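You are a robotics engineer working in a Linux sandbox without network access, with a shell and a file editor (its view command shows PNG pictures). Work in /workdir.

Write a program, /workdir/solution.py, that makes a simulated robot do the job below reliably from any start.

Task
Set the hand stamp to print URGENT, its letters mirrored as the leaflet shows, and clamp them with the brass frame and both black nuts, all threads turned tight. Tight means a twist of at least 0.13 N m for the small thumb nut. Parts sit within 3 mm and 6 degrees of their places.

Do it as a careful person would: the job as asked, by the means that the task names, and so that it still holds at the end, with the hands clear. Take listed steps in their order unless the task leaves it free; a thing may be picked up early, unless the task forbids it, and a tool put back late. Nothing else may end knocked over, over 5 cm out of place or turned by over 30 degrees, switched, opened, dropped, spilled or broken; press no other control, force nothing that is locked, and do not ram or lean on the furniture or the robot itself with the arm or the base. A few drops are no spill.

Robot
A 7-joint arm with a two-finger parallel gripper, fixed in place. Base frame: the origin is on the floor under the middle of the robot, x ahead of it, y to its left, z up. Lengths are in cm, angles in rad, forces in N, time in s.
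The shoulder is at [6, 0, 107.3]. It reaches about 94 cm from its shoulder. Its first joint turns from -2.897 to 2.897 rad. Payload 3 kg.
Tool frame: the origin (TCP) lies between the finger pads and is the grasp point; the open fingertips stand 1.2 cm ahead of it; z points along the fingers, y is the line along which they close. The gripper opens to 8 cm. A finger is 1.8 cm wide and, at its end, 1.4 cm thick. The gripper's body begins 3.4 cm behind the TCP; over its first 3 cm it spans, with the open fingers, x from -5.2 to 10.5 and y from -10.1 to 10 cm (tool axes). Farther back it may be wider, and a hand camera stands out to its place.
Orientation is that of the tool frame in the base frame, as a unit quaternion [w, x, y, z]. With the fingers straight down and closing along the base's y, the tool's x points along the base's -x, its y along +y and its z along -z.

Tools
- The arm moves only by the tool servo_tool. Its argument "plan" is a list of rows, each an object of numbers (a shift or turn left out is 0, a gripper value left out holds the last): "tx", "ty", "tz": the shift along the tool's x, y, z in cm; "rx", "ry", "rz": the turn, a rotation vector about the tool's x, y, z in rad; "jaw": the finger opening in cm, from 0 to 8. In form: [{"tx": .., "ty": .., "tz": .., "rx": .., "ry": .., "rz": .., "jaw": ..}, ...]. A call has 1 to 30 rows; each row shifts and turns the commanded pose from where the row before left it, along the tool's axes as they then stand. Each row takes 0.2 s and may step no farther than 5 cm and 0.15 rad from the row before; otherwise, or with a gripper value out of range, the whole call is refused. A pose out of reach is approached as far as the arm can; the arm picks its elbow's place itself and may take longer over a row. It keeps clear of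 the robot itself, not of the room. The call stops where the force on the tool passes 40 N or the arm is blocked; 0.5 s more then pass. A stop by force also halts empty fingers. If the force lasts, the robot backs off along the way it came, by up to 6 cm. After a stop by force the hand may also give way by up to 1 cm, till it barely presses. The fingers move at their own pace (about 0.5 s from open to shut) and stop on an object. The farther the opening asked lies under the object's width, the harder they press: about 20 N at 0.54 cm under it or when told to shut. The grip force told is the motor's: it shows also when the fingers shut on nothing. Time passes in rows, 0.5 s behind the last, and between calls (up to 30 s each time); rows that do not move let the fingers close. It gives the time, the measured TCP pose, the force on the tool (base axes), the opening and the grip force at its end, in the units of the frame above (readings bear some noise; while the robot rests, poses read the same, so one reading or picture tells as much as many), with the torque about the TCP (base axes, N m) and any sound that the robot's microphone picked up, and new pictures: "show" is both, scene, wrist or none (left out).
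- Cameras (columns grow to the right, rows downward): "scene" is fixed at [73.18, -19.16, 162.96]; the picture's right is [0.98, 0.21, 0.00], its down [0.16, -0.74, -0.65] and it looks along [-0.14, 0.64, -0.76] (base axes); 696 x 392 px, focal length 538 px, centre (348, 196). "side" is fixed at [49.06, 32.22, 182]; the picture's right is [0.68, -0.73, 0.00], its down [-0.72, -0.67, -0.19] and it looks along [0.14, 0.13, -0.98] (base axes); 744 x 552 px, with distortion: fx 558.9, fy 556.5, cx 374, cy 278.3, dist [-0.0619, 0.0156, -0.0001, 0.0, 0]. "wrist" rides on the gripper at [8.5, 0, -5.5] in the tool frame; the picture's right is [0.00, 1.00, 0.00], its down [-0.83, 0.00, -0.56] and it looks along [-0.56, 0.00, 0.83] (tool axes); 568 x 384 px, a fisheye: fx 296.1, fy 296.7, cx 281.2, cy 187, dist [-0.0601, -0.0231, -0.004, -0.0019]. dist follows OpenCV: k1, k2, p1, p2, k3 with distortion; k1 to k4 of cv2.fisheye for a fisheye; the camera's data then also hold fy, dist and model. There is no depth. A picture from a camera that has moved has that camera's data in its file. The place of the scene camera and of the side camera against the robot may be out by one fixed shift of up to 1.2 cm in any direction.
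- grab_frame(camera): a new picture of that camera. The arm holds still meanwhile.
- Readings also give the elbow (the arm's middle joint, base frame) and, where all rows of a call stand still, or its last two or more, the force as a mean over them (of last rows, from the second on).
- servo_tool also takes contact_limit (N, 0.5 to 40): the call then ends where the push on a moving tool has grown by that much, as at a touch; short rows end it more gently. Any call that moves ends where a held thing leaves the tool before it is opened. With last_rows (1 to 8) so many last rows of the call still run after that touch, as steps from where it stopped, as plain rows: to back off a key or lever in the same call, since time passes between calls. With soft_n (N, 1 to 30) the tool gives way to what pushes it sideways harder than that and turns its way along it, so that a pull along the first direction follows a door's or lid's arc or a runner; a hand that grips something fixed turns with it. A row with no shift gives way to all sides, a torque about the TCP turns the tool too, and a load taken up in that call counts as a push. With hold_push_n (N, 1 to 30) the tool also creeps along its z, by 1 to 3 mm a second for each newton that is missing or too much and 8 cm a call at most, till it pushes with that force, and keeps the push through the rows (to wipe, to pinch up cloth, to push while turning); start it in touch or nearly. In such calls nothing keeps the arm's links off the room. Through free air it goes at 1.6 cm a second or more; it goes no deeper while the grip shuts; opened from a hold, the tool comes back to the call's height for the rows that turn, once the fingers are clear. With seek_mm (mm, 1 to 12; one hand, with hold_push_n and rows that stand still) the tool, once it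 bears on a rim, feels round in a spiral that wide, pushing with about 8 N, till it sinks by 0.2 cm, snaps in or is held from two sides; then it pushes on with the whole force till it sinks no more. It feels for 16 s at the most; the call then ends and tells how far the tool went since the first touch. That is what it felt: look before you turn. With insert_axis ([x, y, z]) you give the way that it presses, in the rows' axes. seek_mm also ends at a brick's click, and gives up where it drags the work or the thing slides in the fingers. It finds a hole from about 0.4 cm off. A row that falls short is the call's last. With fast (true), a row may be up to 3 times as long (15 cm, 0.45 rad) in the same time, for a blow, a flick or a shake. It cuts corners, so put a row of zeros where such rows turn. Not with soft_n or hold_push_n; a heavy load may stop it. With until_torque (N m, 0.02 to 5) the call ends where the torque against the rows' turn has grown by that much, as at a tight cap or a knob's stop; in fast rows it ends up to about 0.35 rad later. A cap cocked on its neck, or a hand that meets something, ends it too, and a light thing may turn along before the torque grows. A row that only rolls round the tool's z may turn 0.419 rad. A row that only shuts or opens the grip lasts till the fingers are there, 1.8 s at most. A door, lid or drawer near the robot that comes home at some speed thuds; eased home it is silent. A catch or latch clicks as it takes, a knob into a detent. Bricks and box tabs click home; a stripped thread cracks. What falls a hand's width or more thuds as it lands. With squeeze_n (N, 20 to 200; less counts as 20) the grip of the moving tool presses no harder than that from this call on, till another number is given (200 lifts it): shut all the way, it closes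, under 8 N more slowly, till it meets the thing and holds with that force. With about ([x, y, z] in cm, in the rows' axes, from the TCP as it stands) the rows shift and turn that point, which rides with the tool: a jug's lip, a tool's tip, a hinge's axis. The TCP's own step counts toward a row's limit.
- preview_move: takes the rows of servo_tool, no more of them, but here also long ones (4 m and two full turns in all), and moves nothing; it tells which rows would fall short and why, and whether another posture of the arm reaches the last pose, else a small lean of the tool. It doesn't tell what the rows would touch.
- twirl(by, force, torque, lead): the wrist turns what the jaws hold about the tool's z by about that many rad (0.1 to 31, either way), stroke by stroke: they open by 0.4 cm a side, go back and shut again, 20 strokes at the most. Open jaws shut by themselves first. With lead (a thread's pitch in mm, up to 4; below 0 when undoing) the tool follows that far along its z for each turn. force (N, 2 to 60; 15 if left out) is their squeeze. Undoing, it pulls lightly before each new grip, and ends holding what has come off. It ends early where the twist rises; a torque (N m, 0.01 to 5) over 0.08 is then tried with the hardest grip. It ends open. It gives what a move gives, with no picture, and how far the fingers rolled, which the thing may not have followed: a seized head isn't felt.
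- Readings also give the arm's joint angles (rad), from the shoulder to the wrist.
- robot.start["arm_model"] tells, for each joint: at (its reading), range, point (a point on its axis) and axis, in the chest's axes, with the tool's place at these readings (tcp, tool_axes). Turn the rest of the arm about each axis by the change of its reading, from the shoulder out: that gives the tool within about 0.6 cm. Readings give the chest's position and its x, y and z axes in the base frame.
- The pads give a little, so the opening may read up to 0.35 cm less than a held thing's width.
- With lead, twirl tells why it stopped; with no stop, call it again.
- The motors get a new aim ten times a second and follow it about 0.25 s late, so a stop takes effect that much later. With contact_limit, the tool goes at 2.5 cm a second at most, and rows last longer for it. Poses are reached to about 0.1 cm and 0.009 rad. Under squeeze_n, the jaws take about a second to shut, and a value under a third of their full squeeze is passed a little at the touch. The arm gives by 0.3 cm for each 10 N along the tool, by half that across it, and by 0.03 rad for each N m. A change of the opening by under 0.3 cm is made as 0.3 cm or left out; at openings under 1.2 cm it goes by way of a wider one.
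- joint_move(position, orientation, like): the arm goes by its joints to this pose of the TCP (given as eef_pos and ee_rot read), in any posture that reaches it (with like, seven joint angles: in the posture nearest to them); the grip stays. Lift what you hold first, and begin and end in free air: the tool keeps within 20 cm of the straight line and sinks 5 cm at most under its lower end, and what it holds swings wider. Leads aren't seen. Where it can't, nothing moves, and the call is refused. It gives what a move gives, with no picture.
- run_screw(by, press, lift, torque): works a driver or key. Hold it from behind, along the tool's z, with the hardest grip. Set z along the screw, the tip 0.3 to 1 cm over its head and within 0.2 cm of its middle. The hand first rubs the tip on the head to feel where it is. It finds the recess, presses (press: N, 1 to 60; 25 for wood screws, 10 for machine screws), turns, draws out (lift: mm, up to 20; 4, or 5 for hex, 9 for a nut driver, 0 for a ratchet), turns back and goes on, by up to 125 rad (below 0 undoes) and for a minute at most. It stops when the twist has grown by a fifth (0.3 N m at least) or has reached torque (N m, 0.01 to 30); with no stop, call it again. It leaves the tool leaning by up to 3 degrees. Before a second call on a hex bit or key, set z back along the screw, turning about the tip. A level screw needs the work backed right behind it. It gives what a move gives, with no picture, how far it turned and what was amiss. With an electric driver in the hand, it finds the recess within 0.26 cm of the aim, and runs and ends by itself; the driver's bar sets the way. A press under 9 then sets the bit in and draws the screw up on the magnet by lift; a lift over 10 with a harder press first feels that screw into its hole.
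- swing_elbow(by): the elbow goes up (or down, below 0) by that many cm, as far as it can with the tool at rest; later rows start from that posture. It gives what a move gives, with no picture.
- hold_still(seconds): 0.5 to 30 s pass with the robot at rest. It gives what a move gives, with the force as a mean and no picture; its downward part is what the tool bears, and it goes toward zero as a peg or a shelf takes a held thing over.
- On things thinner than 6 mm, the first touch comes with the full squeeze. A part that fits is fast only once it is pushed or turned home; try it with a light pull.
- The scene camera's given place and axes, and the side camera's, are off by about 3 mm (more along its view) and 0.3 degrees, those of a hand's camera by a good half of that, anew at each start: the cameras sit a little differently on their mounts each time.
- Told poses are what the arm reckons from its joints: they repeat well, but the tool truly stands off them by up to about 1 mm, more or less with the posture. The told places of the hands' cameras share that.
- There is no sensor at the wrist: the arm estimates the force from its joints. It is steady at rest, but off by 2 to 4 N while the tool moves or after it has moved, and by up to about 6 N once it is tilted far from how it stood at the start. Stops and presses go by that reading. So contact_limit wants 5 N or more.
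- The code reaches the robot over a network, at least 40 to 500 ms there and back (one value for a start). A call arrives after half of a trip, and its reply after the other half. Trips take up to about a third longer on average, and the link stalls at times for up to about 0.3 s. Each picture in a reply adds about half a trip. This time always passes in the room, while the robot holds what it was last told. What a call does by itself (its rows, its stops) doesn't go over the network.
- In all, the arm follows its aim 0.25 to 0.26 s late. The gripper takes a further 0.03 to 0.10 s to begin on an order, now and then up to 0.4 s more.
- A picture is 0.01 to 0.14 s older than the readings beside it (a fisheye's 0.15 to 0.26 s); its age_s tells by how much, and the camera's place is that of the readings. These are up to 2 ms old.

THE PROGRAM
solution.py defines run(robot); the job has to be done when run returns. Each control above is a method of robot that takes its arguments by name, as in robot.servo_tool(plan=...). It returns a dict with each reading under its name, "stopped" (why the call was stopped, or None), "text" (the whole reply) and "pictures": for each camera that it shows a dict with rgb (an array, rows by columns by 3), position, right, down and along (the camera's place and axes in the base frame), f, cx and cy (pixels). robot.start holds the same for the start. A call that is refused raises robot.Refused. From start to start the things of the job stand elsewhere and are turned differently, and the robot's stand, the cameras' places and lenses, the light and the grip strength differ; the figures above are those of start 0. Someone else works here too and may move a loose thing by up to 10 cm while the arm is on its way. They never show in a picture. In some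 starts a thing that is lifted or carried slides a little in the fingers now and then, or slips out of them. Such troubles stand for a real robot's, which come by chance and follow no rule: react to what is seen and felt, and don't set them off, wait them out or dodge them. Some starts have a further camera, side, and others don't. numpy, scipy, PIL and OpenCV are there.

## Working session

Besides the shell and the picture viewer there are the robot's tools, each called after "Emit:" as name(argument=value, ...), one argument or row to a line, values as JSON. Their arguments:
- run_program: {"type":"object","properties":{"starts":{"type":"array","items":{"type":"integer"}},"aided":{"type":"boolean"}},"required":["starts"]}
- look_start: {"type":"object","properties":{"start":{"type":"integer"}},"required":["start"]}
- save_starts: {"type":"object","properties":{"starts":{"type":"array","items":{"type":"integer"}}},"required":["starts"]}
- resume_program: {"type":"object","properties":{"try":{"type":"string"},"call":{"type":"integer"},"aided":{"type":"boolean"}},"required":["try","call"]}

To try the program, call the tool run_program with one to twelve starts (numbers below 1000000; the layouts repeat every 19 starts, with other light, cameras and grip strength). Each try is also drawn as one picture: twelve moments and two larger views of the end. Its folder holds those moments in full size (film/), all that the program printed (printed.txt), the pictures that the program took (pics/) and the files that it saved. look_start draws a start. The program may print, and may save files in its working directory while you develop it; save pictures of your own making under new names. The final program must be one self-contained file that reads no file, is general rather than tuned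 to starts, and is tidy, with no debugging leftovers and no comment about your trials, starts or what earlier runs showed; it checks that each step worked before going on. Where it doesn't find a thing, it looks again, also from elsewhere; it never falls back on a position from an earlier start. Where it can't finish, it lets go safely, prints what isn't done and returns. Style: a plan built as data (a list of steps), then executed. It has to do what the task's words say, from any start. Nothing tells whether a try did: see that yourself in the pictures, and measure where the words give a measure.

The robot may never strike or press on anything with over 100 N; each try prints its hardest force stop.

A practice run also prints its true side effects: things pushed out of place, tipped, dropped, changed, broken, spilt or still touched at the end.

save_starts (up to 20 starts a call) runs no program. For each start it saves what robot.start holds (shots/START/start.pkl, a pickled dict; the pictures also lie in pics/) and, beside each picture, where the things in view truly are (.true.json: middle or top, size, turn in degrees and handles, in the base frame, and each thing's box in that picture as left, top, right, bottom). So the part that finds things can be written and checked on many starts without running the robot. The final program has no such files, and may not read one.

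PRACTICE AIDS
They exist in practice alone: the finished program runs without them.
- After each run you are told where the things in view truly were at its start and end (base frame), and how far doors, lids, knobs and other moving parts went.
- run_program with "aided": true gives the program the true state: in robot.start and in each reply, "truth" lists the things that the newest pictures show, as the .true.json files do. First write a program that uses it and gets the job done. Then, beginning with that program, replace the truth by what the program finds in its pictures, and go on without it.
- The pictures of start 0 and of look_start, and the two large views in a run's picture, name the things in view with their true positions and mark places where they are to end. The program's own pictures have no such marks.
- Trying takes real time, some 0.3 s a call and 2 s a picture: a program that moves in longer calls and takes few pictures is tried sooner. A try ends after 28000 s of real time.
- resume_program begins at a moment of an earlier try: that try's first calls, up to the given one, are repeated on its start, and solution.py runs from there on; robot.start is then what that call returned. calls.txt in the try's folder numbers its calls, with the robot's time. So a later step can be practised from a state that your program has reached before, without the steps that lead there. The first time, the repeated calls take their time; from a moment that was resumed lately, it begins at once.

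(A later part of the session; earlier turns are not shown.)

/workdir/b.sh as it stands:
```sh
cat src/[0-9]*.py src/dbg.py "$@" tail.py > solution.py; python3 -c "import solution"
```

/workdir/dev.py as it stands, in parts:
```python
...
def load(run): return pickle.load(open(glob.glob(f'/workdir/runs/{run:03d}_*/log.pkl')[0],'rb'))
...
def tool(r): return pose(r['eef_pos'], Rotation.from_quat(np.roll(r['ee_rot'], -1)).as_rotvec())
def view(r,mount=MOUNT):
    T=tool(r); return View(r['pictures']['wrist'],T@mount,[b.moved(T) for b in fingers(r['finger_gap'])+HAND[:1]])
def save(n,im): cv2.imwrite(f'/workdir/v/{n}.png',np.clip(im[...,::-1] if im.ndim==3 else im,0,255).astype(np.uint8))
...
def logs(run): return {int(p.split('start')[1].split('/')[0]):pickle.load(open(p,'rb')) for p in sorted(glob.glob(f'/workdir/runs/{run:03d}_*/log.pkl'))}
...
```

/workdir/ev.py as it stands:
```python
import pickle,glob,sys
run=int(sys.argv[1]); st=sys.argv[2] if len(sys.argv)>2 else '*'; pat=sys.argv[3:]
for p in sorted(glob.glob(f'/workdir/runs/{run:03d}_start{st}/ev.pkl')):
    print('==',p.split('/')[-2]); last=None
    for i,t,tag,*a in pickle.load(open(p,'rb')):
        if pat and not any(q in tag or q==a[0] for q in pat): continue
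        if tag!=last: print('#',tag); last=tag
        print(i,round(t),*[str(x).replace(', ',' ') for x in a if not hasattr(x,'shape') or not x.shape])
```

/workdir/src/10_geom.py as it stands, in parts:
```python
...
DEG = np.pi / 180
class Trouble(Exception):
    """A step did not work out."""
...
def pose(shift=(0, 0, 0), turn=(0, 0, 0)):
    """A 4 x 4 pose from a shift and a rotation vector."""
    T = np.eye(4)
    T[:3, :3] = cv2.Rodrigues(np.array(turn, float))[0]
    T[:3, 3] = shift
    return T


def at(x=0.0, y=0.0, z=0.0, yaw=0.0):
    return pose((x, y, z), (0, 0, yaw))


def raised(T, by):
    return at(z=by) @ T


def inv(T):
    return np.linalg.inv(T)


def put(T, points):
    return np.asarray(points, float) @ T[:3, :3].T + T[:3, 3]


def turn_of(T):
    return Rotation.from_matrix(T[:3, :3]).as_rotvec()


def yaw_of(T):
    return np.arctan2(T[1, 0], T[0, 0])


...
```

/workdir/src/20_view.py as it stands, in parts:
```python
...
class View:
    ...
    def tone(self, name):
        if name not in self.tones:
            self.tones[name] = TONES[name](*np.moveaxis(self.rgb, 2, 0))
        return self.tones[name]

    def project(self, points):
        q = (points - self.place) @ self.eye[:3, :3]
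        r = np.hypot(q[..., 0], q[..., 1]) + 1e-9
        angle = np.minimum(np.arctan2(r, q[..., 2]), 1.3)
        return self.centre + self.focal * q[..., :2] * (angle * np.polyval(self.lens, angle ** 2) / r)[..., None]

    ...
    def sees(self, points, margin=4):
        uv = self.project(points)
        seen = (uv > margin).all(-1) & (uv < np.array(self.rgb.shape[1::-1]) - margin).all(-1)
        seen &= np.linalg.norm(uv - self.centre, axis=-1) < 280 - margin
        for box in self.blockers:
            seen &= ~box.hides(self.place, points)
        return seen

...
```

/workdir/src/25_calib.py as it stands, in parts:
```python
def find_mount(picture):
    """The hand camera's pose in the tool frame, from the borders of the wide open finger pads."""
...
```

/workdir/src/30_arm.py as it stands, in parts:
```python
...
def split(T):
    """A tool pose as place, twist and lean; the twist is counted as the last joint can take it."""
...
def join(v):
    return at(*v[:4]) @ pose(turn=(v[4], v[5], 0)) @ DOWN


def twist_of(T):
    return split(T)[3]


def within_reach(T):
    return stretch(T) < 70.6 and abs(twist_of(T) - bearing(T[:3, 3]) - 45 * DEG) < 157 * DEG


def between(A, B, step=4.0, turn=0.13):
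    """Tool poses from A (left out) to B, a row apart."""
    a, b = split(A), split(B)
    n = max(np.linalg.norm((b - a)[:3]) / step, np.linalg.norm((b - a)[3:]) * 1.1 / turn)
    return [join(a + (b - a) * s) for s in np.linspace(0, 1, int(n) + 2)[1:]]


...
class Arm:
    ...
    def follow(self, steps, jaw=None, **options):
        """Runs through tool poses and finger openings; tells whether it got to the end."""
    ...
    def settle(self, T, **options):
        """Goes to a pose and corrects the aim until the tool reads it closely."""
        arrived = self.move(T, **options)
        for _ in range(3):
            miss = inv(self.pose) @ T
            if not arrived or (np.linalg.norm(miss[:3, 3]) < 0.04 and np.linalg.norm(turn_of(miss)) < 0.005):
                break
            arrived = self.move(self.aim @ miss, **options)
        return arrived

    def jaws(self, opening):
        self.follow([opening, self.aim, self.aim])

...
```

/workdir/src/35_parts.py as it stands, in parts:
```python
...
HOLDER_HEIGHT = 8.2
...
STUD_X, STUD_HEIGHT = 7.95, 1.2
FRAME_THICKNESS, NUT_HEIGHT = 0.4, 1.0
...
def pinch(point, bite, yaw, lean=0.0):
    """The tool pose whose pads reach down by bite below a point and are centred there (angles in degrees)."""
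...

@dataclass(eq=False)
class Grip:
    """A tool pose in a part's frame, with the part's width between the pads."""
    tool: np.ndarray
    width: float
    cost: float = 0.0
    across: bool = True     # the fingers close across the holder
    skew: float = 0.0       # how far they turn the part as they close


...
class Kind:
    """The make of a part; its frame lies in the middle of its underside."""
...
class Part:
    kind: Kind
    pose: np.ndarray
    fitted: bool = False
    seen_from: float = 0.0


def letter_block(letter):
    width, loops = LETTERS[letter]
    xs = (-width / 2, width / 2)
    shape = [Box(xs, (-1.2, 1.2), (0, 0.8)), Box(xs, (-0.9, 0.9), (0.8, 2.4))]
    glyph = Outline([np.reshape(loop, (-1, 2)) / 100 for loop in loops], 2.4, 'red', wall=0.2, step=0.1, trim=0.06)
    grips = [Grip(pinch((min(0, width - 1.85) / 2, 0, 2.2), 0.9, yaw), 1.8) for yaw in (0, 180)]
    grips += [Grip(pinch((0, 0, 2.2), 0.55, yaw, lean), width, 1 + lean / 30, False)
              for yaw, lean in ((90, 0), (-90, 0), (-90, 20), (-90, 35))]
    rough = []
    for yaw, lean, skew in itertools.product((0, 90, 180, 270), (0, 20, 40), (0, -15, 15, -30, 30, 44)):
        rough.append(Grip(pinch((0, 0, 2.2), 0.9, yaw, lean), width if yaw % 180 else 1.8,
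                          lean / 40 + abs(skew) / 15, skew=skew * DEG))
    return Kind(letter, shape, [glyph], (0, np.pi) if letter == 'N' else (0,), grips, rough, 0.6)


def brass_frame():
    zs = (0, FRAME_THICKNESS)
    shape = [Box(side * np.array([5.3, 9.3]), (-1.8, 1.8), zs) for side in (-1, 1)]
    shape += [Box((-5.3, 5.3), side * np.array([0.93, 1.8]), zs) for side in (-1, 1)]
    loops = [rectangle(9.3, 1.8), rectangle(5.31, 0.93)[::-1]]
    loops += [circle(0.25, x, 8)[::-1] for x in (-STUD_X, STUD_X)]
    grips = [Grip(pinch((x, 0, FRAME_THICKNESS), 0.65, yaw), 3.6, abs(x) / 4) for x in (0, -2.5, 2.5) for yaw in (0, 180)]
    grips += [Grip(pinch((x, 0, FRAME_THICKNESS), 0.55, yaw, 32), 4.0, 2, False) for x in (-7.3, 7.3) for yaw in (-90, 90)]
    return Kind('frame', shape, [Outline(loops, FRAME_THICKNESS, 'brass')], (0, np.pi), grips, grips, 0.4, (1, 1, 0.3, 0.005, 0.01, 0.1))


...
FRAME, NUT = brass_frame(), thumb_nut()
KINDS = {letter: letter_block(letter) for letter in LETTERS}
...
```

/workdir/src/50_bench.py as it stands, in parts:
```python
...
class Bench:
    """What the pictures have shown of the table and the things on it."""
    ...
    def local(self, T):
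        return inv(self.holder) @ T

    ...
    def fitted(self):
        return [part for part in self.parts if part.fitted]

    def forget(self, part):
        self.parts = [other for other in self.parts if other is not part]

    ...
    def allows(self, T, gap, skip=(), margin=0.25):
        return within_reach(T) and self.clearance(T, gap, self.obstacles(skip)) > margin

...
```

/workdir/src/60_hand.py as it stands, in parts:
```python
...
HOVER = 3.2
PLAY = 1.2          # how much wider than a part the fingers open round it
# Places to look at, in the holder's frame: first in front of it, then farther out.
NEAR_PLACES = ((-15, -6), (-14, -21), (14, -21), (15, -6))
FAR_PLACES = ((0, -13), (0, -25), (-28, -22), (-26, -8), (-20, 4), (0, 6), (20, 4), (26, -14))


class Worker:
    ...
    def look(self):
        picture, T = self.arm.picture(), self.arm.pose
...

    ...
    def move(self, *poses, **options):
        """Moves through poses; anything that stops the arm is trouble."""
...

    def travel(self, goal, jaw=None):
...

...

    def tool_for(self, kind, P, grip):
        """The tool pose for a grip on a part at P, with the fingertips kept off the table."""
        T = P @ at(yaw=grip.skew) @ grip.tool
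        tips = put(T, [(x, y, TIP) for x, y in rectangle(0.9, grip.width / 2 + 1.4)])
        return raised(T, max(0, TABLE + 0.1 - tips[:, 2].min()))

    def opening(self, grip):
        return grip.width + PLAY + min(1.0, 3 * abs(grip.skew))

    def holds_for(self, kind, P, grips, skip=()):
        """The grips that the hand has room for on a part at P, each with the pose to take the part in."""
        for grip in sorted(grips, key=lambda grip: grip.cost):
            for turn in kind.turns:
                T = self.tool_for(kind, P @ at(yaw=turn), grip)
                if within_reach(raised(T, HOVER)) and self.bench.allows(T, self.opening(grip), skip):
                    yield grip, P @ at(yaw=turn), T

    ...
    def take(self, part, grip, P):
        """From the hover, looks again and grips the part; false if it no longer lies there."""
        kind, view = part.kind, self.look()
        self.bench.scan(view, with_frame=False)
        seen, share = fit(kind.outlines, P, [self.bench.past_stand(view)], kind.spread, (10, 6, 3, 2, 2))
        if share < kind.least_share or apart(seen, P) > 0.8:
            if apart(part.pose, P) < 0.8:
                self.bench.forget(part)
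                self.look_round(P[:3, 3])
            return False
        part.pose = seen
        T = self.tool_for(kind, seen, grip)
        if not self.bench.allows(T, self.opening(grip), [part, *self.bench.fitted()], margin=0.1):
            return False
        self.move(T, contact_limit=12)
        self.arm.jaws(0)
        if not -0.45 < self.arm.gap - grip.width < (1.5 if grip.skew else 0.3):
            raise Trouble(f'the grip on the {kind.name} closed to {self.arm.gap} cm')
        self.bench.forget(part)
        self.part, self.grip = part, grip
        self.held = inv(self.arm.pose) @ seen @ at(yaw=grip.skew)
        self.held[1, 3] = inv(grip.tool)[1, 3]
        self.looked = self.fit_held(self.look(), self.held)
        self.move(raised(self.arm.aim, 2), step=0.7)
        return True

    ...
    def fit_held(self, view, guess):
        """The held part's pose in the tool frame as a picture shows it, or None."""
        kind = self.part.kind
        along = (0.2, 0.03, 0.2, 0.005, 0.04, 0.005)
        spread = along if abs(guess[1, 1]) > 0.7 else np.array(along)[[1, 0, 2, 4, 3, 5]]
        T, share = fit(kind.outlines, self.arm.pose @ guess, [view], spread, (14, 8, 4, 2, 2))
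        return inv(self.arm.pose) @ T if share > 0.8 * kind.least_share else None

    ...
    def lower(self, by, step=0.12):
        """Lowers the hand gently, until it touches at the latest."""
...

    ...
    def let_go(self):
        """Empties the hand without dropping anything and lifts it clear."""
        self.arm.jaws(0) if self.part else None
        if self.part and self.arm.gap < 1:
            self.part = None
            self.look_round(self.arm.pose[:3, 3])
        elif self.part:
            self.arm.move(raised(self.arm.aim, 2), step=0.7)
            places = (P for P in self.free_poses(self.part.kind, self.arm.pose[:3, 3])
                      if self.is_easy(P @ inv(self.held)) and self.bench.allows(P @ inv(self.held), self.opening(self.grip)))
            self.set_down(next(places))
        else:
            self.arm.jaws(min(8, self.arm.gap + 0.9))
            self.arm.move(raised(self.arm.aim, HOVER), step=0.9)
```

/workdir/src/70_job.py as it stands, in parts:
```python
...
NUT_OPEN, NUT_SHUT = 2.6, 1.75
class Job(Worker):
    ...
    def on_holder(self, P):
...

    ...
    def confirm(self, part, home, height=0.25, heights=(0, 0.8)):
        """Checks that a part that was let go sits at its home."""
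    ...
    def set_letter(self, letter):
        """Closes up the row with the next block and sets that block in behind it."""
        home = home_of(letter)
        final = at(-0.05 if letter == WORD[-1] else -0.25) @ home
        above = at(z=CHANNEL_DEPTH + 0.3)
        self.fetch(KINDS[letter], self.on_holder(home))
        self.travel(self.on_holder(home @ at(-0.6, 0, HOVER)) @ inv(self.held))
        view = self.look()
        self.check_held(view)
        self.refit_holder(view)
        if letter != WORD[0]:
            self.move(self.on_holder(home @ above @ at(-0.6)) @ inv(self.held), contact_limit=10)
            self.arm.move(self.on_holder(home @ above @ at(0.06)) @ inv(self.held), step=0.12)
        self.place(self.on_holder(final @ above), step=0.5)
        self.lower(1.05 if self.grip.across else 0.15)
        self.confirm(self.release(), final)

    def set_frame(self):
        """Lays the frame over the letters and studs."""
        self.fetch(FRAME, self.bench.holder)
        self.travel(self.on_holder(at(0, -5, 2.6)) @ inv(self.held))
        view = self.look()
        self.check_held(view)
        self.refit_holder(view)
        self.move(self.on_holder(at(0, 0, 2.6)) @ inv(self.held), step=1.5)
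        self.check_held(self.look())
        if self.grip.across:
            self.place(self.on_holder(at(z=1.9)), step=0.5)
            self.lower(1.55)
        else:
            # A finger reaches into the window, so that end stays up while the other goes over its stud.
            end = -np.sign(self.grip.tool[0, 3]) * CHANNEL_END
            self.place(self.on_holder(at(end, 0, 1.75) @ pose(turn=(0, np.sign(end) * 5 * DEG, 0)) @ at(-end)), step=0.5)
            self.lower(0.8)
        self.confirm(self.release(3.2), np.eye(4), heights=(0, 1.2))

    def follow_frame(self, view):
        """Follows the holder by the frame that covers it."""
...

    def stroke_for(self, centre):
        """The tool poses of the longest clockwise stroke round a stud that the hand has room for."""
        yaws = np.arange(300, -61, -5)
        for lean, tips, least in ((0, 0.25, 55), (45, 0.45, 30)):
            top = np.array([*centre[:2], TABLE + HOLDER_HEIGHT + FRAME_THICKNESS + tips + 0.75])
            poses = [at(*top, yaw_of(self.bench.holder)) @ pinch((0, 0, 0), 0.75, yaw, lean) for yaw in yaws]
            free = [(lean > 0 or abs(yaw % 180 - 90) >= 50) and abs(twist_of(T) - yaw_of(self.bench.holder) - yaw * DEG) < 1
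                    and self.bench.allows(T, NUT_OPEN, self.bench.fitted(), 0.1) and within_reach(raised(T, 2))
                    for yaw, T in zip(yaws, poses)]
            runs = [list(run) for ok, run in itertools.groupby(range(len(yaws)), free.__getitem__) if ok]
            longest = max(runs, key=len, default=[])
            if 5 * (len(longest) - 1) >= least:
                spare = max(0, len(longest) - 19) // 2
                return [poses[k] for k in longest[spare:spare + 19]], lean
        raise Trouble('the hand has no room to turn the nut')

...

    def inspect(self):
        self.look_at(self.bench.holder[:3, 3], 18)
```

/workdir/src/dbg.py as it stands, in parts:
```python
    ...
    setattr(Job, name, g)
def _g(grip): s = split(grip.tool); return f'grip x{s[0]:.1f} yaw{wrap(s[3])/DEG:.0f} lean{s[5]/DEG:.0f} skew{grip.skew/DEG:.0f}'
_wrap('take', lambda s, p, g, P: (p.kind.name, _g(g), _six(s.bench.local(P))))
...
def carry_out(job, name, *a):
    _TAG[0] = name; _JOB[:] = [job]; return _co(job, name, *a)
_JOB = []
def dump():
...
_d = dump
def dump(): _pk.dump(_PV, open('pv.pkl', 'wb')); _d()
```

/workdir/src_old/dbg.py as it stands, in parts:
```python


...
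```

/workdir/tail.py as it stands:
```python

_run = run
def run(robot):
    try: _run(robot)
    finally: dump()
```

```bash
cd /workdir && cat > inhand.py <<'E'
from dev import *
# true vs. fitted in-hand shifts
def tr(r,name,near):
    c=[th for th in r.get('truth',[]) if name in th['name'] and 'rest' not in th['name'] and 'centre' in th]
    return min(c,key=lambda th:np.linalg.norm(th['centre']-near)) if c else None
for run in map(int,sys.argv[1:]):
  for st,L in logs(run).items():
    E=pickle.load(open(f'runs/{run:03d}_start{st}/ev.pkl','rb')); ref=None
    for i,t,tag,*a in E:
        if a[0]=='take' and isinstance(a[1],str): name={'frame':'brass','nut':'nut'}.get(a[1],f'letter {a[1].lower()}'); ref=None; g=a[2]
        if a[0]=='fit_held':
            T=tool(L[i][1]); th=tr(L[i][1],name,T[:3,3]); h={'brass':.2,'nut':.5}.get(name,1.2)
            if th is None: continue
            now=(put(inv(T),th['centre']),put(inv(T)@a[3],(0,0,h)))
            if ref is None: ref=now; continue
            dt,df=now[0]-ref[0],now[1]-ref[1]
            if max(np.abs(dt).max(),np.abs(df).max())>.16: print(run,st,i,name,g,'true',dt.round(2),th['tilt'],'fit',df.round(2),a[1][3:],a[2])
E
python3 inhand.py 19 20
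```

```text
19 37 21 letter u grip x-0.0 yaw-90 lean-0 skew0 true [-0.100 -0.220  0.020] 1 fit [ 0.100 -0.000 -0.050] [0.2, -0.0, 0.03] 0.79
19 37 38 letter r grip x-0.1 yaw0 lean-0 skew0 true [ 0.230 -0.040  0.200] 0 fit [ 0.080 -0.000  0.170] [-0.01, 0.85, 0.02] 0.87
19 37 57 letter g grip x-0.0 yaw-180 lean-0 skew0 true [-0.140 -0.170 -0.010] 0 fit [ 0.020 -0.000 -0.010] [-0.0, -0.47, -0.0] 0.87
19 37 73 letter e grip x-0.2 yaw0 lean-0 skew0 true [ 0.210 -0.000  0.060] 0 fit [ 0.010 -0.000  0.110] [-0.01, -0.07, 0.0] 0.76
19 37 91 letter n grip x-0.0 yaw-180 lean-0 skew0 true [-0.130 -0.170 -0.090] 0 fit [ 0.010  0.000 -0.010] [0.04, -0.42, 0.04] 0.92
20 38 21 letter u grip x-0.0 yaw-90 lean-0 skew0 true [-0.040 -0.070  0.380] 0 fit [ 0.050 -0.000  0.330] [0.68, -0.01, -0.01] 0.89
20 38 51 letter r grip x-0.0 yaw-90 lean35 skew0 true [-0.210 -0.140  0.390] 1 fit [-0.030 -0.010  0.230] [0.38, -0.04, -0.04] 0.97
20 38 133 letter t grip x-0.0 yaw-90 lean35 skew0 true [ 0.170 -0.020  0.050] 1 fit [ 0.000 -0.000  0.020] [0.18, -0.0, 0.06] 0.98
20 45 23 letter u grip x0.1 yaw0 lean20 skew0 true [-0.090  0.110  0.310] 1 fit [ 0.050  0.000  0.190] [-0.01, 0.24, -0.0] 0.92
20 45 53 letter r grip x-0.1 yaw0 lean-0 skew0 true [ 0.020 -0.060  0.360] 0 fit [ 0.120 -0.010  0.270] [0.0, 0.44, 0.01] 0.96
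20 45 155 brass grip x7.3 yaw-90 lean32 skew0 true [-0.300  0.070  0.390] 3 fit [-0.290  0.030  0.410] [-1.88, -0.54, -0.31] 0.83
20 45 157 brass grip x7.3 yaw-90 lean32 skew0 true [-0.230  0.050  0.380] 2 fit [-0.280  0.030  0.390] [0.36, -0.31, 0.04] 0.78
20 51 21 letter u grip x-0.0 yaw0 lean-0 skew0 true [-0.010  0.040  0.190] 0 fit [ 0.050  0.000  0.140] [0.01, -0.67, -0.0] 0.98
```

```bash
cd /workdir && cat > ed.py <<'E'
def sub(f,a,b):
    import glob
    f=glob.glob(f'/workdir/src/{f}*')[0]; s=open(f).read(); assert s.count(a)==1,(f,s.count(a),a); open(f,'w').write(s.replace(a,b))
def cut(f,a,b,new):
    """replace from a up to (not including) b"""
    import glob
    f=glob.glob(f'/workdir/src/{f}*')[0]; s=open(f).read(); i=s.index(a); j=s.index(b,i) if b else len(s); open(f,'w').write(s[:i]+new+s[j:])
E
python3 - <<'E'
from ed import *
sub('30','''            if not arrived or (np.linalg.norm(miss[:3, 3]) < 0.04 and np.linalg.norm(turn_of(miss)) < 0.005):
                break''','''            off = np.linalg.norm(miss[:3, 3])
            if not arrived or off > 0.35 or (off < 0.04 and np.linalg.norm(turn_of(miss)) < 0.005):
                break''')
sub('35','''    skew: float = 0.0       # how far they turn the part as they close
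''','''    skew: tuple = (0, 0, 0)  # the turn that they give the part as they close

    def turned(self, P):
        """The pose that a part at P has once it is gripped."""
        return P @ pose(self.tool[:3, 3], self.skew) @ pose(-self.tool[:3, 3])

    @property
    def opening(self):
        return self.width + PLAY + min(1.0, 3 * np.linalg.norm(self.skew))
''')
sub('35','''@dataclass(eq=False)
class Grip:''','''PLAY = 1.2      # how much wider than a part the fingers open round it


@dataclass(eq=False)
class Grip:''')
sub('35','''    seen_from: float = 0.0
''','''    seen_from: float = 0.0
    turns: float = 0.0      # that a nut has been given on its stud
''')
cut('35','    rough = []','    return Kind(letter','''    rough = []
    for yaw, lean, skew, roll in itertools.product((0, 90, 180, 270), (0, 20, 40, -15), (0, -15, 15, -30, 30, 44), (0, -9, 9)):
        turn = turn_of(at(yaw=(yaw + skew) * DEG) @ pose(turn=(roll * DEG, 0, 0)) @ at(yaw=-yaw * DEG))
        rough.append(Grip(pinch((0, 0, 2.2), 0.9, yaw, lean), width if yaw % 180 else 1.8,
                          max(lean / 40, -lean / 10) + abs(skew) / 15 + abs(roll) / 5, skew=turn))
''')
sub('35','pinch((0, 0, 2.2), 0.55, yaw, lean)','pinch((0, 0, 2.2), 0.66, yaw, lean)')
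sub('35','FRAME_THICKNESS), 0.55, yaw, 32)','FRAME_THICKNESS), 0.65, yaw, 34)')
sub('35','FRAME_THICKNESS), 0.65, yaw), 3.6','FRAME_THICKNESS), 0.8, yaw), 3.6')
sub('60',"PLAY = 1.2          # how much wider than a part the fingers open round it\n","")
cut('60','    def opening(self, grip):','    def holds_for','')
sub('60','def tool_for(self, kind, P, grip):','def tool_for(self, P, grip):')
sub('60','T = P @ at(yaw=grip.skew) @ grip.tool','T = grip.turned(P) @ grip.tool')
sub('60','(1.5 if grip.skew else 0.3)','(1.5 if any(grip.skew) else 0.3)')
sub('60','inv(self.arm.pose) @ seen @ at(yaw=grip.skew)','inv(self.arm.pose) @ grip.turned(seen)')
sub('60','along = (0.2, 0.03, 0.2, 0.005, 0.04, 0.005)','along = (0.05, 0.03, 0.3, 0.005, 0.04, 0.005)')
sub('60','self.looked = self.fit_held(self.look(), self.held)','self.looked = self.fit_held(self.look(), self.held) if not any(grip.skew) else None')
s=open('src/60_hand.py').read().replace('self.opening(grip)','grip.opening').replace('self.opening(self.grip)','self.grip.opening').replace('tool_for(kind, ','tool_for(').replace('grip.width + PLAY','grip.opening'); open('src/60_hand.py','w').write(s)
sub('70','self.lower(1.05 if self.grip.across else 0.15)','self.lower(1.05 if self.grip.across else 0.08)')
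sub('70','self.lower(1.55)','self.lower(1.45)')
sub('70','np.sign(end) * 5 * DEG','np.sign(end) * 5.5 * DEG')
cut('70','    def stroke_for','    def inspect','''    def stroke_for(self, side):
        """The tool poses, a row apart, of the longest clockwise stroke round a stud that there is room for."""
        yaws = np.arange(300, -61, -5)
        for lean, tips, least, row in ((0, 0.25, 55, 22), (45, 0.45, 30, 8.5)):
            def tool(yaw):
                return self.on_holder(pinch((side * STUD_X, 0, FRAME_THICKNESS + tips + 0.75), 0.75, yaw, lean))

            def free(yaw):
                between_letters = lean == 0 and abs(yaw % 180 - 90) < 50
                wound_up = abs(twist_of(tool(yaw)) - yaw_of(self.bench.holder) - yaw * DEG) > 1
                return (not between_letters and not wound_up and within_reach(raised(tool(yaw), 2))
                        and self.bench.allows(tool(yaw), NUT_OPEN, self.bench.fitted(), 0.1))

            longest = max((list(run) for ok, run in itertools.groupby(yaws, free) if ok), key=len, default=[0])
            span = min(longest[0] - longest[-1], 85)
            if span >= least:
                middle = (longest[0] + longest[-1]) / 2
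                return [tool(yaw) for yaw in np.linspace(middle + span / 2, middle - span / 2, int(np.ceil(span / row)) + 1)]
        raise Trouble('the hand has no room to turn the nut')

    def resists(self, stroke):
        """Whether the nut withstands a slow turn in the hardest grip."""
        self.arm.follow(stroke[::-1] + stroke[:1])
        self.arm.jaws(0)
        if self.arm.gap < NUT_SHUT:
            raise Trouble('the fingers have missed the nut')
        start = twist_of(self.arm.pose)
        slowly = [T for A, B in zip(stroke, stroke[1:]) for T in between(A, B, turn=0.05)]
        stopped = not self.arm.follow(slowly[:10], until_torque=0.3) and start - twist_of(self.arm.pose) < 14 * DEG
        self.arm.jaws(NUT_OPEN)
        self.move(stroke[-1])
        return stopped

    def tighten_nut(self, side):
        """Turns the nut down its stud, stroke by stroke, until it is tight."""
        nut = next(part for part in self.bench.fitted()
                   if part.kind is NUT and side * self.bench.local(part.pose)[0, 3] > 0)
        stroke = self.stroke_for(side)
        # The open fingers pass the end letter only where they close across the holder.
        entry = int(np.argmax([abs(self.bench.local(T)[1, 1]) for T in stroke]))
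        self.travel(raised(stroke[entry], 2), jaw=NUT_OPEN + 0.3)
        before = self.bench.holder
        self.follow_frame(self.look())
        stroke = [self.bench.holder @ inv(before) @ T for T in stroke]
        self.move(stroke[entry], contact_limit=10)
        self.arm.follow([NUT_OPEN, *stroke[entry:]])
        cycle = [*stroke[::-1], stroke[0], NUT_SHUT, *stroke[1:], stroke[-1], NUT_OPEN]
        count = max(1, 30 // len(cycle))
        tested = 5.0
        while True:
            if not self.arm.follow(cycle * count):
                raise Trouble(self.arm.reply['stopped'] or 'a stroke was out of reach')
            self.arm.take_up_drift()
            nut.turns += count * (twist_of(stroke[0]) - twist_of(stroke[-1])) / (2 * np.pi)
            if nut.turns > tested + 0.4:
                tested = nut.turns
                if self.resists(stroke) and self.resists(stroke):
                    break
            if nut.turns > 12:
                raise Trouble('the nut does not come tight')
        self.move(raised(self.arm.aim, 2), step=0.9)
        self.bench.forget(nut)
        self.confirm(nut, at(side * STUD_X, 0, FRAME_THICKNESS), 0.2, heights=(0, 0.4))

''')
sub('30','    def jaws(self','''    def take_up_drift(self):
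        """Relative rows add up small errors: draws the reckoned aim toward the measured pose."""
        self.aim = join((split(self.aim) + split(self.pose)) / 2)

    def jaws(self''')
sub('dbg',"skew{grip.skew/DEG:.0f}","skew{(np.array(grip.skew)/DEG).round().tolist() if any(grip.skew) else 0}")
sub('dbg',"    _TAG[0] = name; _JOB[:] = [job];","""    b = job.bench
    if b: _ST.append((name, len(_LOG) - 1 + len(_PV), dict(mount=job.mount, aim=job.arm.aim, holder=b.holder, frame=b.map_frame, wood=b.wood.astype('u1'), paper=b.paper.astype('u1'), leaflet=(b.leaflet.T, b.leaflet.half), clutter=b.clutter.astype('f4'), parts=[(p.kind.name, p.pose, p.fitted, p.seen_from) for p in b.parts])))
    _TAG[0] = name; _JOB[:] = [job];""")
sub('dbg',"_JOB = []","""_JOB = []; _ST = []
def restore(job, s):
    job.mount = s['mount']; job.arm.aim = s['aim']; b = job.bench = Bench(s['frame'] @ at(0, 6, HOLDER_HEIGHT)); b.holder = s['holder']
    b.wood, b.paper, b.clutter = s['wood'] * 1.0, s['paper'] * 1.0, s['clutter'] * 1.0; b.leaflet.T, b.leaflet.half = s['leaflet']
    b.parts = [Part({'nut': NUT, 'frame': FRAME, **KINDS}[n], *r) for n, *r in s['parts']]""")
sub('dbg',"def dump(): _pk.dump(_PV, open('pv.pkl', 'wb'));","def dump(): _pk.dump(_PV, open('pv.pkl', 'wb')); _pk.dump(_ST, open('st.pkl', 'wb'));")
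E
cat > mkres.py <<'E'
import pickle,sys,zlib,base64
run,st,name=int(sys.argv[1]),sys.argv[2],sys.argv[3]; n=int(sys.argv[4]) if len(sys.argv)>4 else 99
S=[s for s in pickle.load(open(f'runs/{run:03d}_start{st}/st.pkl','rb')) if name in s[0]][0]
open('res.py','w').write(f'''
import zlib, base64
_k = [s[0] for s in PLAN].index({S[0]!r})
PLAN = [('restore', restore, _pk.loads(zlib.decompress(base64.b64decode({base64.b64encode(zlib.compress(pickle.dumps(S[2])))!r}))))] + PLAN[_k:_k+{n}]
''')
print(f'{run:03d}_start{st}',S[1])
E
echo "PLAN = PLAN[:11]" > cut11.py; sh b.sh cut11.py
```

```text
(no output)
```

Emit:
run_program(
  starts=[70,48,44],
  aided=true,
)

```text
start 70: the program ran to its end; ended at 464 s after 326 calls; force stops 0; side effects: none; picture: runs/021_start70/film.png
truly, at the start (base frame, cm): letter u block middle [58.5, 42.0, 75.2], turned 32.0 degrees; letter r block middle [82.2, 25.0, 75.2], turned 113.0 degrees; letter g block middle [64.8, 33.2, 75.2], turned 82.0 degrees; letter e block middle [53.3, 46.6, 75.2], turned 83.0 degrees; letter n block middle [48.0, 29.0, 75.2], turned -25.0 degrees; letter t block middle [60.1, 49.0, 75.2], turned -2.0 degrees; brass frame middle [73.2, 21.6, 75.6], turned -45.0 degrees; small thumb nut middle [57.3, 21.2, 74.5], turned 52.0 degrees; small thumb nut middle [72.1, 11.3, 74.5], turned -80.0 degrees
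truly, at the end (base frame, cm): letter u block middle [76.0, 36.5, 82.6], turned -45.0 degrees; letter r block middle [74.7, 37.7, 82.6], turned -45.0 degrees; letter g block middle [73.4, 39.0, 82.6], turned -45.0 degrees; letter e block middle [72.2, 40.2, 82.6], turned -45.0 degrees; letter n block middle [70.8, 41.6, 82.6], turned -45.0 degrees; letter t block middle [51.0, 40.0, 74.8], turned 165.0 degrees; brass frame middle [73.2, 21.6, 75.6], turned -45.0 degrees; small thumb nut middle [57.3, 21.2, 74.5], turned 52.0 degrees; small thumb nut middle [72.1, 11.3, 74.5], turned -80.0 degrees; frame rest middle [73.2, 21.6, 74.7], turned -45.0 degrees; postcard middle [87.0, 0.7, 75.4], turned -45.0 degrees; sender label middle [95.8, 16.9, 80.5], turned 45.0 degrees; green seal middle [99.5, 12.5, 80.6], turned -45.0 degrees; sticker feeder middle [101.8, 14.8, 77.2], turned -45.0 degrees; stamp holder middle [72.8, 39.6, 79.5], turned -45.0 degrees; warning label middle [104.0, 9.0, 80.5], turned 45.0 degrees
truly, parts that move: white carton right top flap turns from 90 (shut) to 0 (open) degrees: -0 at the start, -0 to -0 on the way, -0 at the end; white carton right bottom flap turns from 90 (shut) to 0 (open) degrees: -0 at the start, -0 to -0 on the way, -0 at the end; white carton right wall turns from 90 (shut) to 0 (open) degrees: 2 at the start, 2 to 2 on the way, 2 at the end; white carton back bottom flap turns from 90 (shut) to 0 (open) degrees: 0 at the start, 0 to 0 on the way, 0 at the end; white carton back wall turns from 90 (shut) to 0 (open) degrees: 178 at the start, 178 to 178 on the way, 178 at the end
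set the letter N: the grip on the N closed to 0.0 cm
set the letter T: stopped in row 10: the held thing left the tool; the commanded pose is now the measured one
set the letter T: the T is not to be seen
set the letter T: the T is not to be seen
set the letter T: the T is not to be seen
set the letter T: the T is not to be seen
Not done: set the letter T, lay on the brass frame, set on the right nut
t 464.2 calls 254 cpu 34

start 48: the program ran to its end; ended at 393 s after 217 calls; force stops 0; side effects: none; picture: runs/021_start48/film.png
truly, at the start (base frame, cm): letter u block middle [64.3, 51.6, 75.2], turned 1.0 degrees; letter r block middle [66.3, 30.4, 75.2], turned 49.0 degrees; letter g block middle [71.3, 41.7, 75.2], turned -172.0 degrees; letter e block middle [59.0, 39.8, 75.2], turned -99.0 degrees; letter n block middle [62.5, 35.6, 75.2], turned 172.0 degrees; letter t block middle [55.6, 34.5, 75.2], turned 115.0 degrees; brass frame middle [78.6, 25.0, 75.6], turned -72.0 degrees; small thumb nut middle [68.1, 36.6, 74.5], turned 134.0 degrees; small thumb nut middle [69.7, 17.6, 74.5], turned 29.0 degrees; letter f block middle [55.0, 41.9, 75.2], turned -39.0 degrees
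truly, at the end (base frame, cm): letter u block middle [82.8, 43.7, 82.6], turned -45.0 degrees; letter r block middle [81.6, 44.9, 82.6], turned -45.0 degrees; letter g block middle [80.3, 46.2, 82.6], turned -45.0 degrees; letter e block middle [79.1, 47.4, 82.6], turned -45.0 degrees; letter n block middle [77.9, 48.6, 82.6], turned -45.0 degrees; letter t block middle [76.6, 49.9, 82.6], turned -45.0 degrees; brass frame middle [79.8, 46.7, 82.4], turned -45.0 degrees; small thumb nut middle [85.5, 41.0, 83.6], turned 134.0 degrees; small thumb nut middle [69.7, 17.6, 74.5], turned 29.0 degrees; stamp holder middle [79.9, 46.7, 79.5], turned -45.0 degrees; frame rest middle [78.6, 25.0, 74.7], turned -72.0 degrees; stamp leaflet middle [92.3, 63.7, 87.3], turned -56.0 degrees; letter c block middle [64.4, 43.1, 75.2], turned -49.0 degrees; sender label middle [102.9, 24.0, 80.5], turned 45.0 degrees; green seal middle [106.5, 19.6, 80.6], turned -45.0 degrees; sticker feeder middle [108.9, 21.9, 77.2], turned -45.0 degrees
truly, parts that move: white carton right bottom flap turns from 90 (shut) to 0 (open) degrees: -0 at the start, -0 to -0 on the way, -0 at the end; white carton right wall turns from 90 (shut) to 0 (open) degrees: 2 at the start, 2 to 2 on the way, 2 at the end; white carton back bottom flap turns from 90 (shut) to 0 (open) degrees: 0 at the start, 0 to 0 on the way, 0 at the end; white carton back wall turns from 90 (shut) to 0 (open) degrees: 178 at the start, 178 to 178 on the way, 178 at the end
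The stamp is set to URGENT and clamped.
t 393.2 calls 192 cpu 10

start 44: the program ran to its end; ended at 338 s after 176 calls; force stops 0; side effects: none; picture: runs/021_start44/film.png
truly, at the start (base frame, cm): letter u block middle [35.2, 44.3, 75.2], turned 77.0 degrees; letter r block middle [52.0, 30.7, 75.2], turned 19.0 degrees; letter g block middle [59.6, 23.8, 75.2], turned -33.0 degrees; letter e block middle [39.6, 55.9, 75.2], turned 66.0 degrees; letter n block middle [64.6, 29.2, 75.2], turned 82.0 degrees; letter t block middle [42.4, 36.1, 75.2], turned 147.0 degrees; brass frame middle [53.5, 41.4, 75.6], turned -32.0 degrees; small thumb nut middle [47.1, 62.2, 74.5], turned 77.0 degrees; small thumb nut middle [38.3, 39.2, 74.5], turned 30.0 degrees; letter f block middle [33.8, 48.9, 75.2], turned -39.0 degrees; letter c block middle [43.2, 50.1, 75.2], turned -49.0 degrees
truly, at the end (base frame, cm): letter u block middle [61.7, 50.8, 82.6], turned -44.0 degrees; letter r block middle [60.4, 52.0, 82.6], turned -45.0 degrees; letter g block middle [59.2, 53.3, 82.6], turned -45.0 degrees; letter e block middle [57.9, 54.5, 82.6], turned -45.0 degrees; letter n block middle [56.7, 55.7, 82.6], turned 135.0 degrees; letter t block middle [55.4, 57.0, 82.6], turned -45.0 degrees; brass frame middle [58.7, 53.8, 82.4], turned -45.0 degrees; small thumb nut middle [64.3, 48.2, 83.6], turned 95.0 degrees; small thumb nut middle [38.3, 39.2, 74.5], turned 30.0 degrees; stamp holder middle [58.7, 53.8, 79.5], turned -45.0 degrees; frame rest middle [53.5, 41.4, 74.7], turned -32.0 degrees; letter c block middle [43.2, 50.1, 75.2], turned -49.0 degrees; sender label middle [81.7, 31.0, 80.5], turned 45.0 degrees; stamp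 leaflet middle [70.8, 73.8, 87.3], turned -54.0 degrees; green seal middle [85.3, 26.6, 80.6], turned -45.0 degrees; sticker feeder middle [87.6, 29.0, 77.2], turned -45.0 degrees
truly, parts that move: white carton right wall turns from 90 (shut) to 0 (open) degrees: 2 at the start, 2 to 2 on the way, 2 at the end
The stamp is set to URGENT and clamped.
t 337.9 calls 156 cpu 7
```

```bash
cd /workdir; python3 ev.py 21 '*' stop shift set_down "preview no" | cut -c1-140; python3 ev.py 21 70 "letter N" | head -8| cut -c1-140; python3 inhand.py 21 | awk '{print}' | cut -c1-170; cat > t.py <<'E'
from dev import *
L=logs(21)[70]; ims=[]; m=find_mount(L[0][1]['pictures']['wrist'])
for i,(t,r) in enumerate(L):
    if 'letter T' in t and 'wrist' in r['pictures']:
        th=[q for q in r['truth'] if q['name']=='letter t block' and q['tilt']>50]
        v=view(r,m); p=np.array([51.0,40.0,74.8]); uv=v.project(p)
        if th and v.sees(p,40) and np.linalg.norm(v.place-p)<30 and len(ims)<5:
            x,y=uv.astype(int); c=lambda a:cv2.resize(a[y-35:y+35,x-35:x+35],None,fx=4,fy=4,interpolation=cv2.INTER_CUBIC)
            g=lambda a,k:np.dstack([128+k*(c(a)-np.median(c(a)))]*3)
            print(i,th[0]['tilt'],v.place-p); ims.append(np.vstack([c(v.rgb),g(v.tone('brass'),6),g(v.tone('red'),6)]))
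save('a',np.hstack(ims))
E
python3 t.py
```

```text
== 021_start44
== 021_start48
# set the letter U
17 40 shift U
24 57 set_down [-14.0 -14.0 -8.2 0.0 0.0 90.0]
# set the letter G
69 159 shift G
75 178 set_down [2.0 -20.0 -8.2 -0.0 -0.0 -120.0]
== 021_start70
# set the letter R
29 57 shift R
34 66 set_down [14.0 -20.0 -8.2 0.0 0.0 150.0]
# set the letter G
59 112 shift G
65 127 set_down [-2.0 -14.0 -8.2 0.0 0.0 120.0]
# set the letter T
138 258 shift T
145 276 set_down [-14.0 -14.0 -8.2 0.0 0.0 30.0]
146 278 stop stopped in row 10: the held thing left the tool; the commanded pose is [52.63 39.66 79.92] [-0.3 -0.9 2.1] 0.03
== 021_start70
# set the letter N
111 216 take N grip x0.0 yaw0 lean-0 skew0 [-10.07 -25.08 -8.2 0.0 0.0 19.53]
112 216 take [0.06 -0.0 0.0 0.0 0.0 0.37] 1.0
117 225 take N grip x0.0 yaw0 lean-0 skew0 [-10.02 -25.06 -8.2 0.0 0.0 19.9]
118 226 take [0.0 0.0 0.0 0.0 0.0 -0.0] 0.0
121 231 take N grip x0.0 yaw0 lean-0 skew0 [-2.3 -24.73 -8.2 0.0 0.0 16.14]
122 232 take [0.09 0.02 0.0 0.0 0.0 -0.03] 0.85
21 44 22 letter u grip x-0.0 yaw-180 lean-0 skew0 true [-0.000  0.040  0.250] 0 fit [-0.000  0.010  0.260] [0.03, -0.33, 0.01] 0.94
21 44 54 letter g grip x0.0 yaw0 lean-0 skew0 true [ 0.000  0.050  0.380] 0 fit [ 0.010  0.010  0.380] [-0.01, -0.04, -0.0] 0.88
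21 70 49 letter r grip x-0.0 yaw-90 lean-0 skew0 true [-0.040 -0.010  0.190] 0 fit [-0.030  0.000  0.220] [1.51, 0.02, 0.01] 0.83
149 90 [ 1.334 -0.401 22.350]
151 90 [  6.694   5.859  20.370]
153 90 [-3.286 -5.371 20.420]
161 90 [  3.824 -18.111  20.390]
165 90 [-2.526 12.235 20.390]
```

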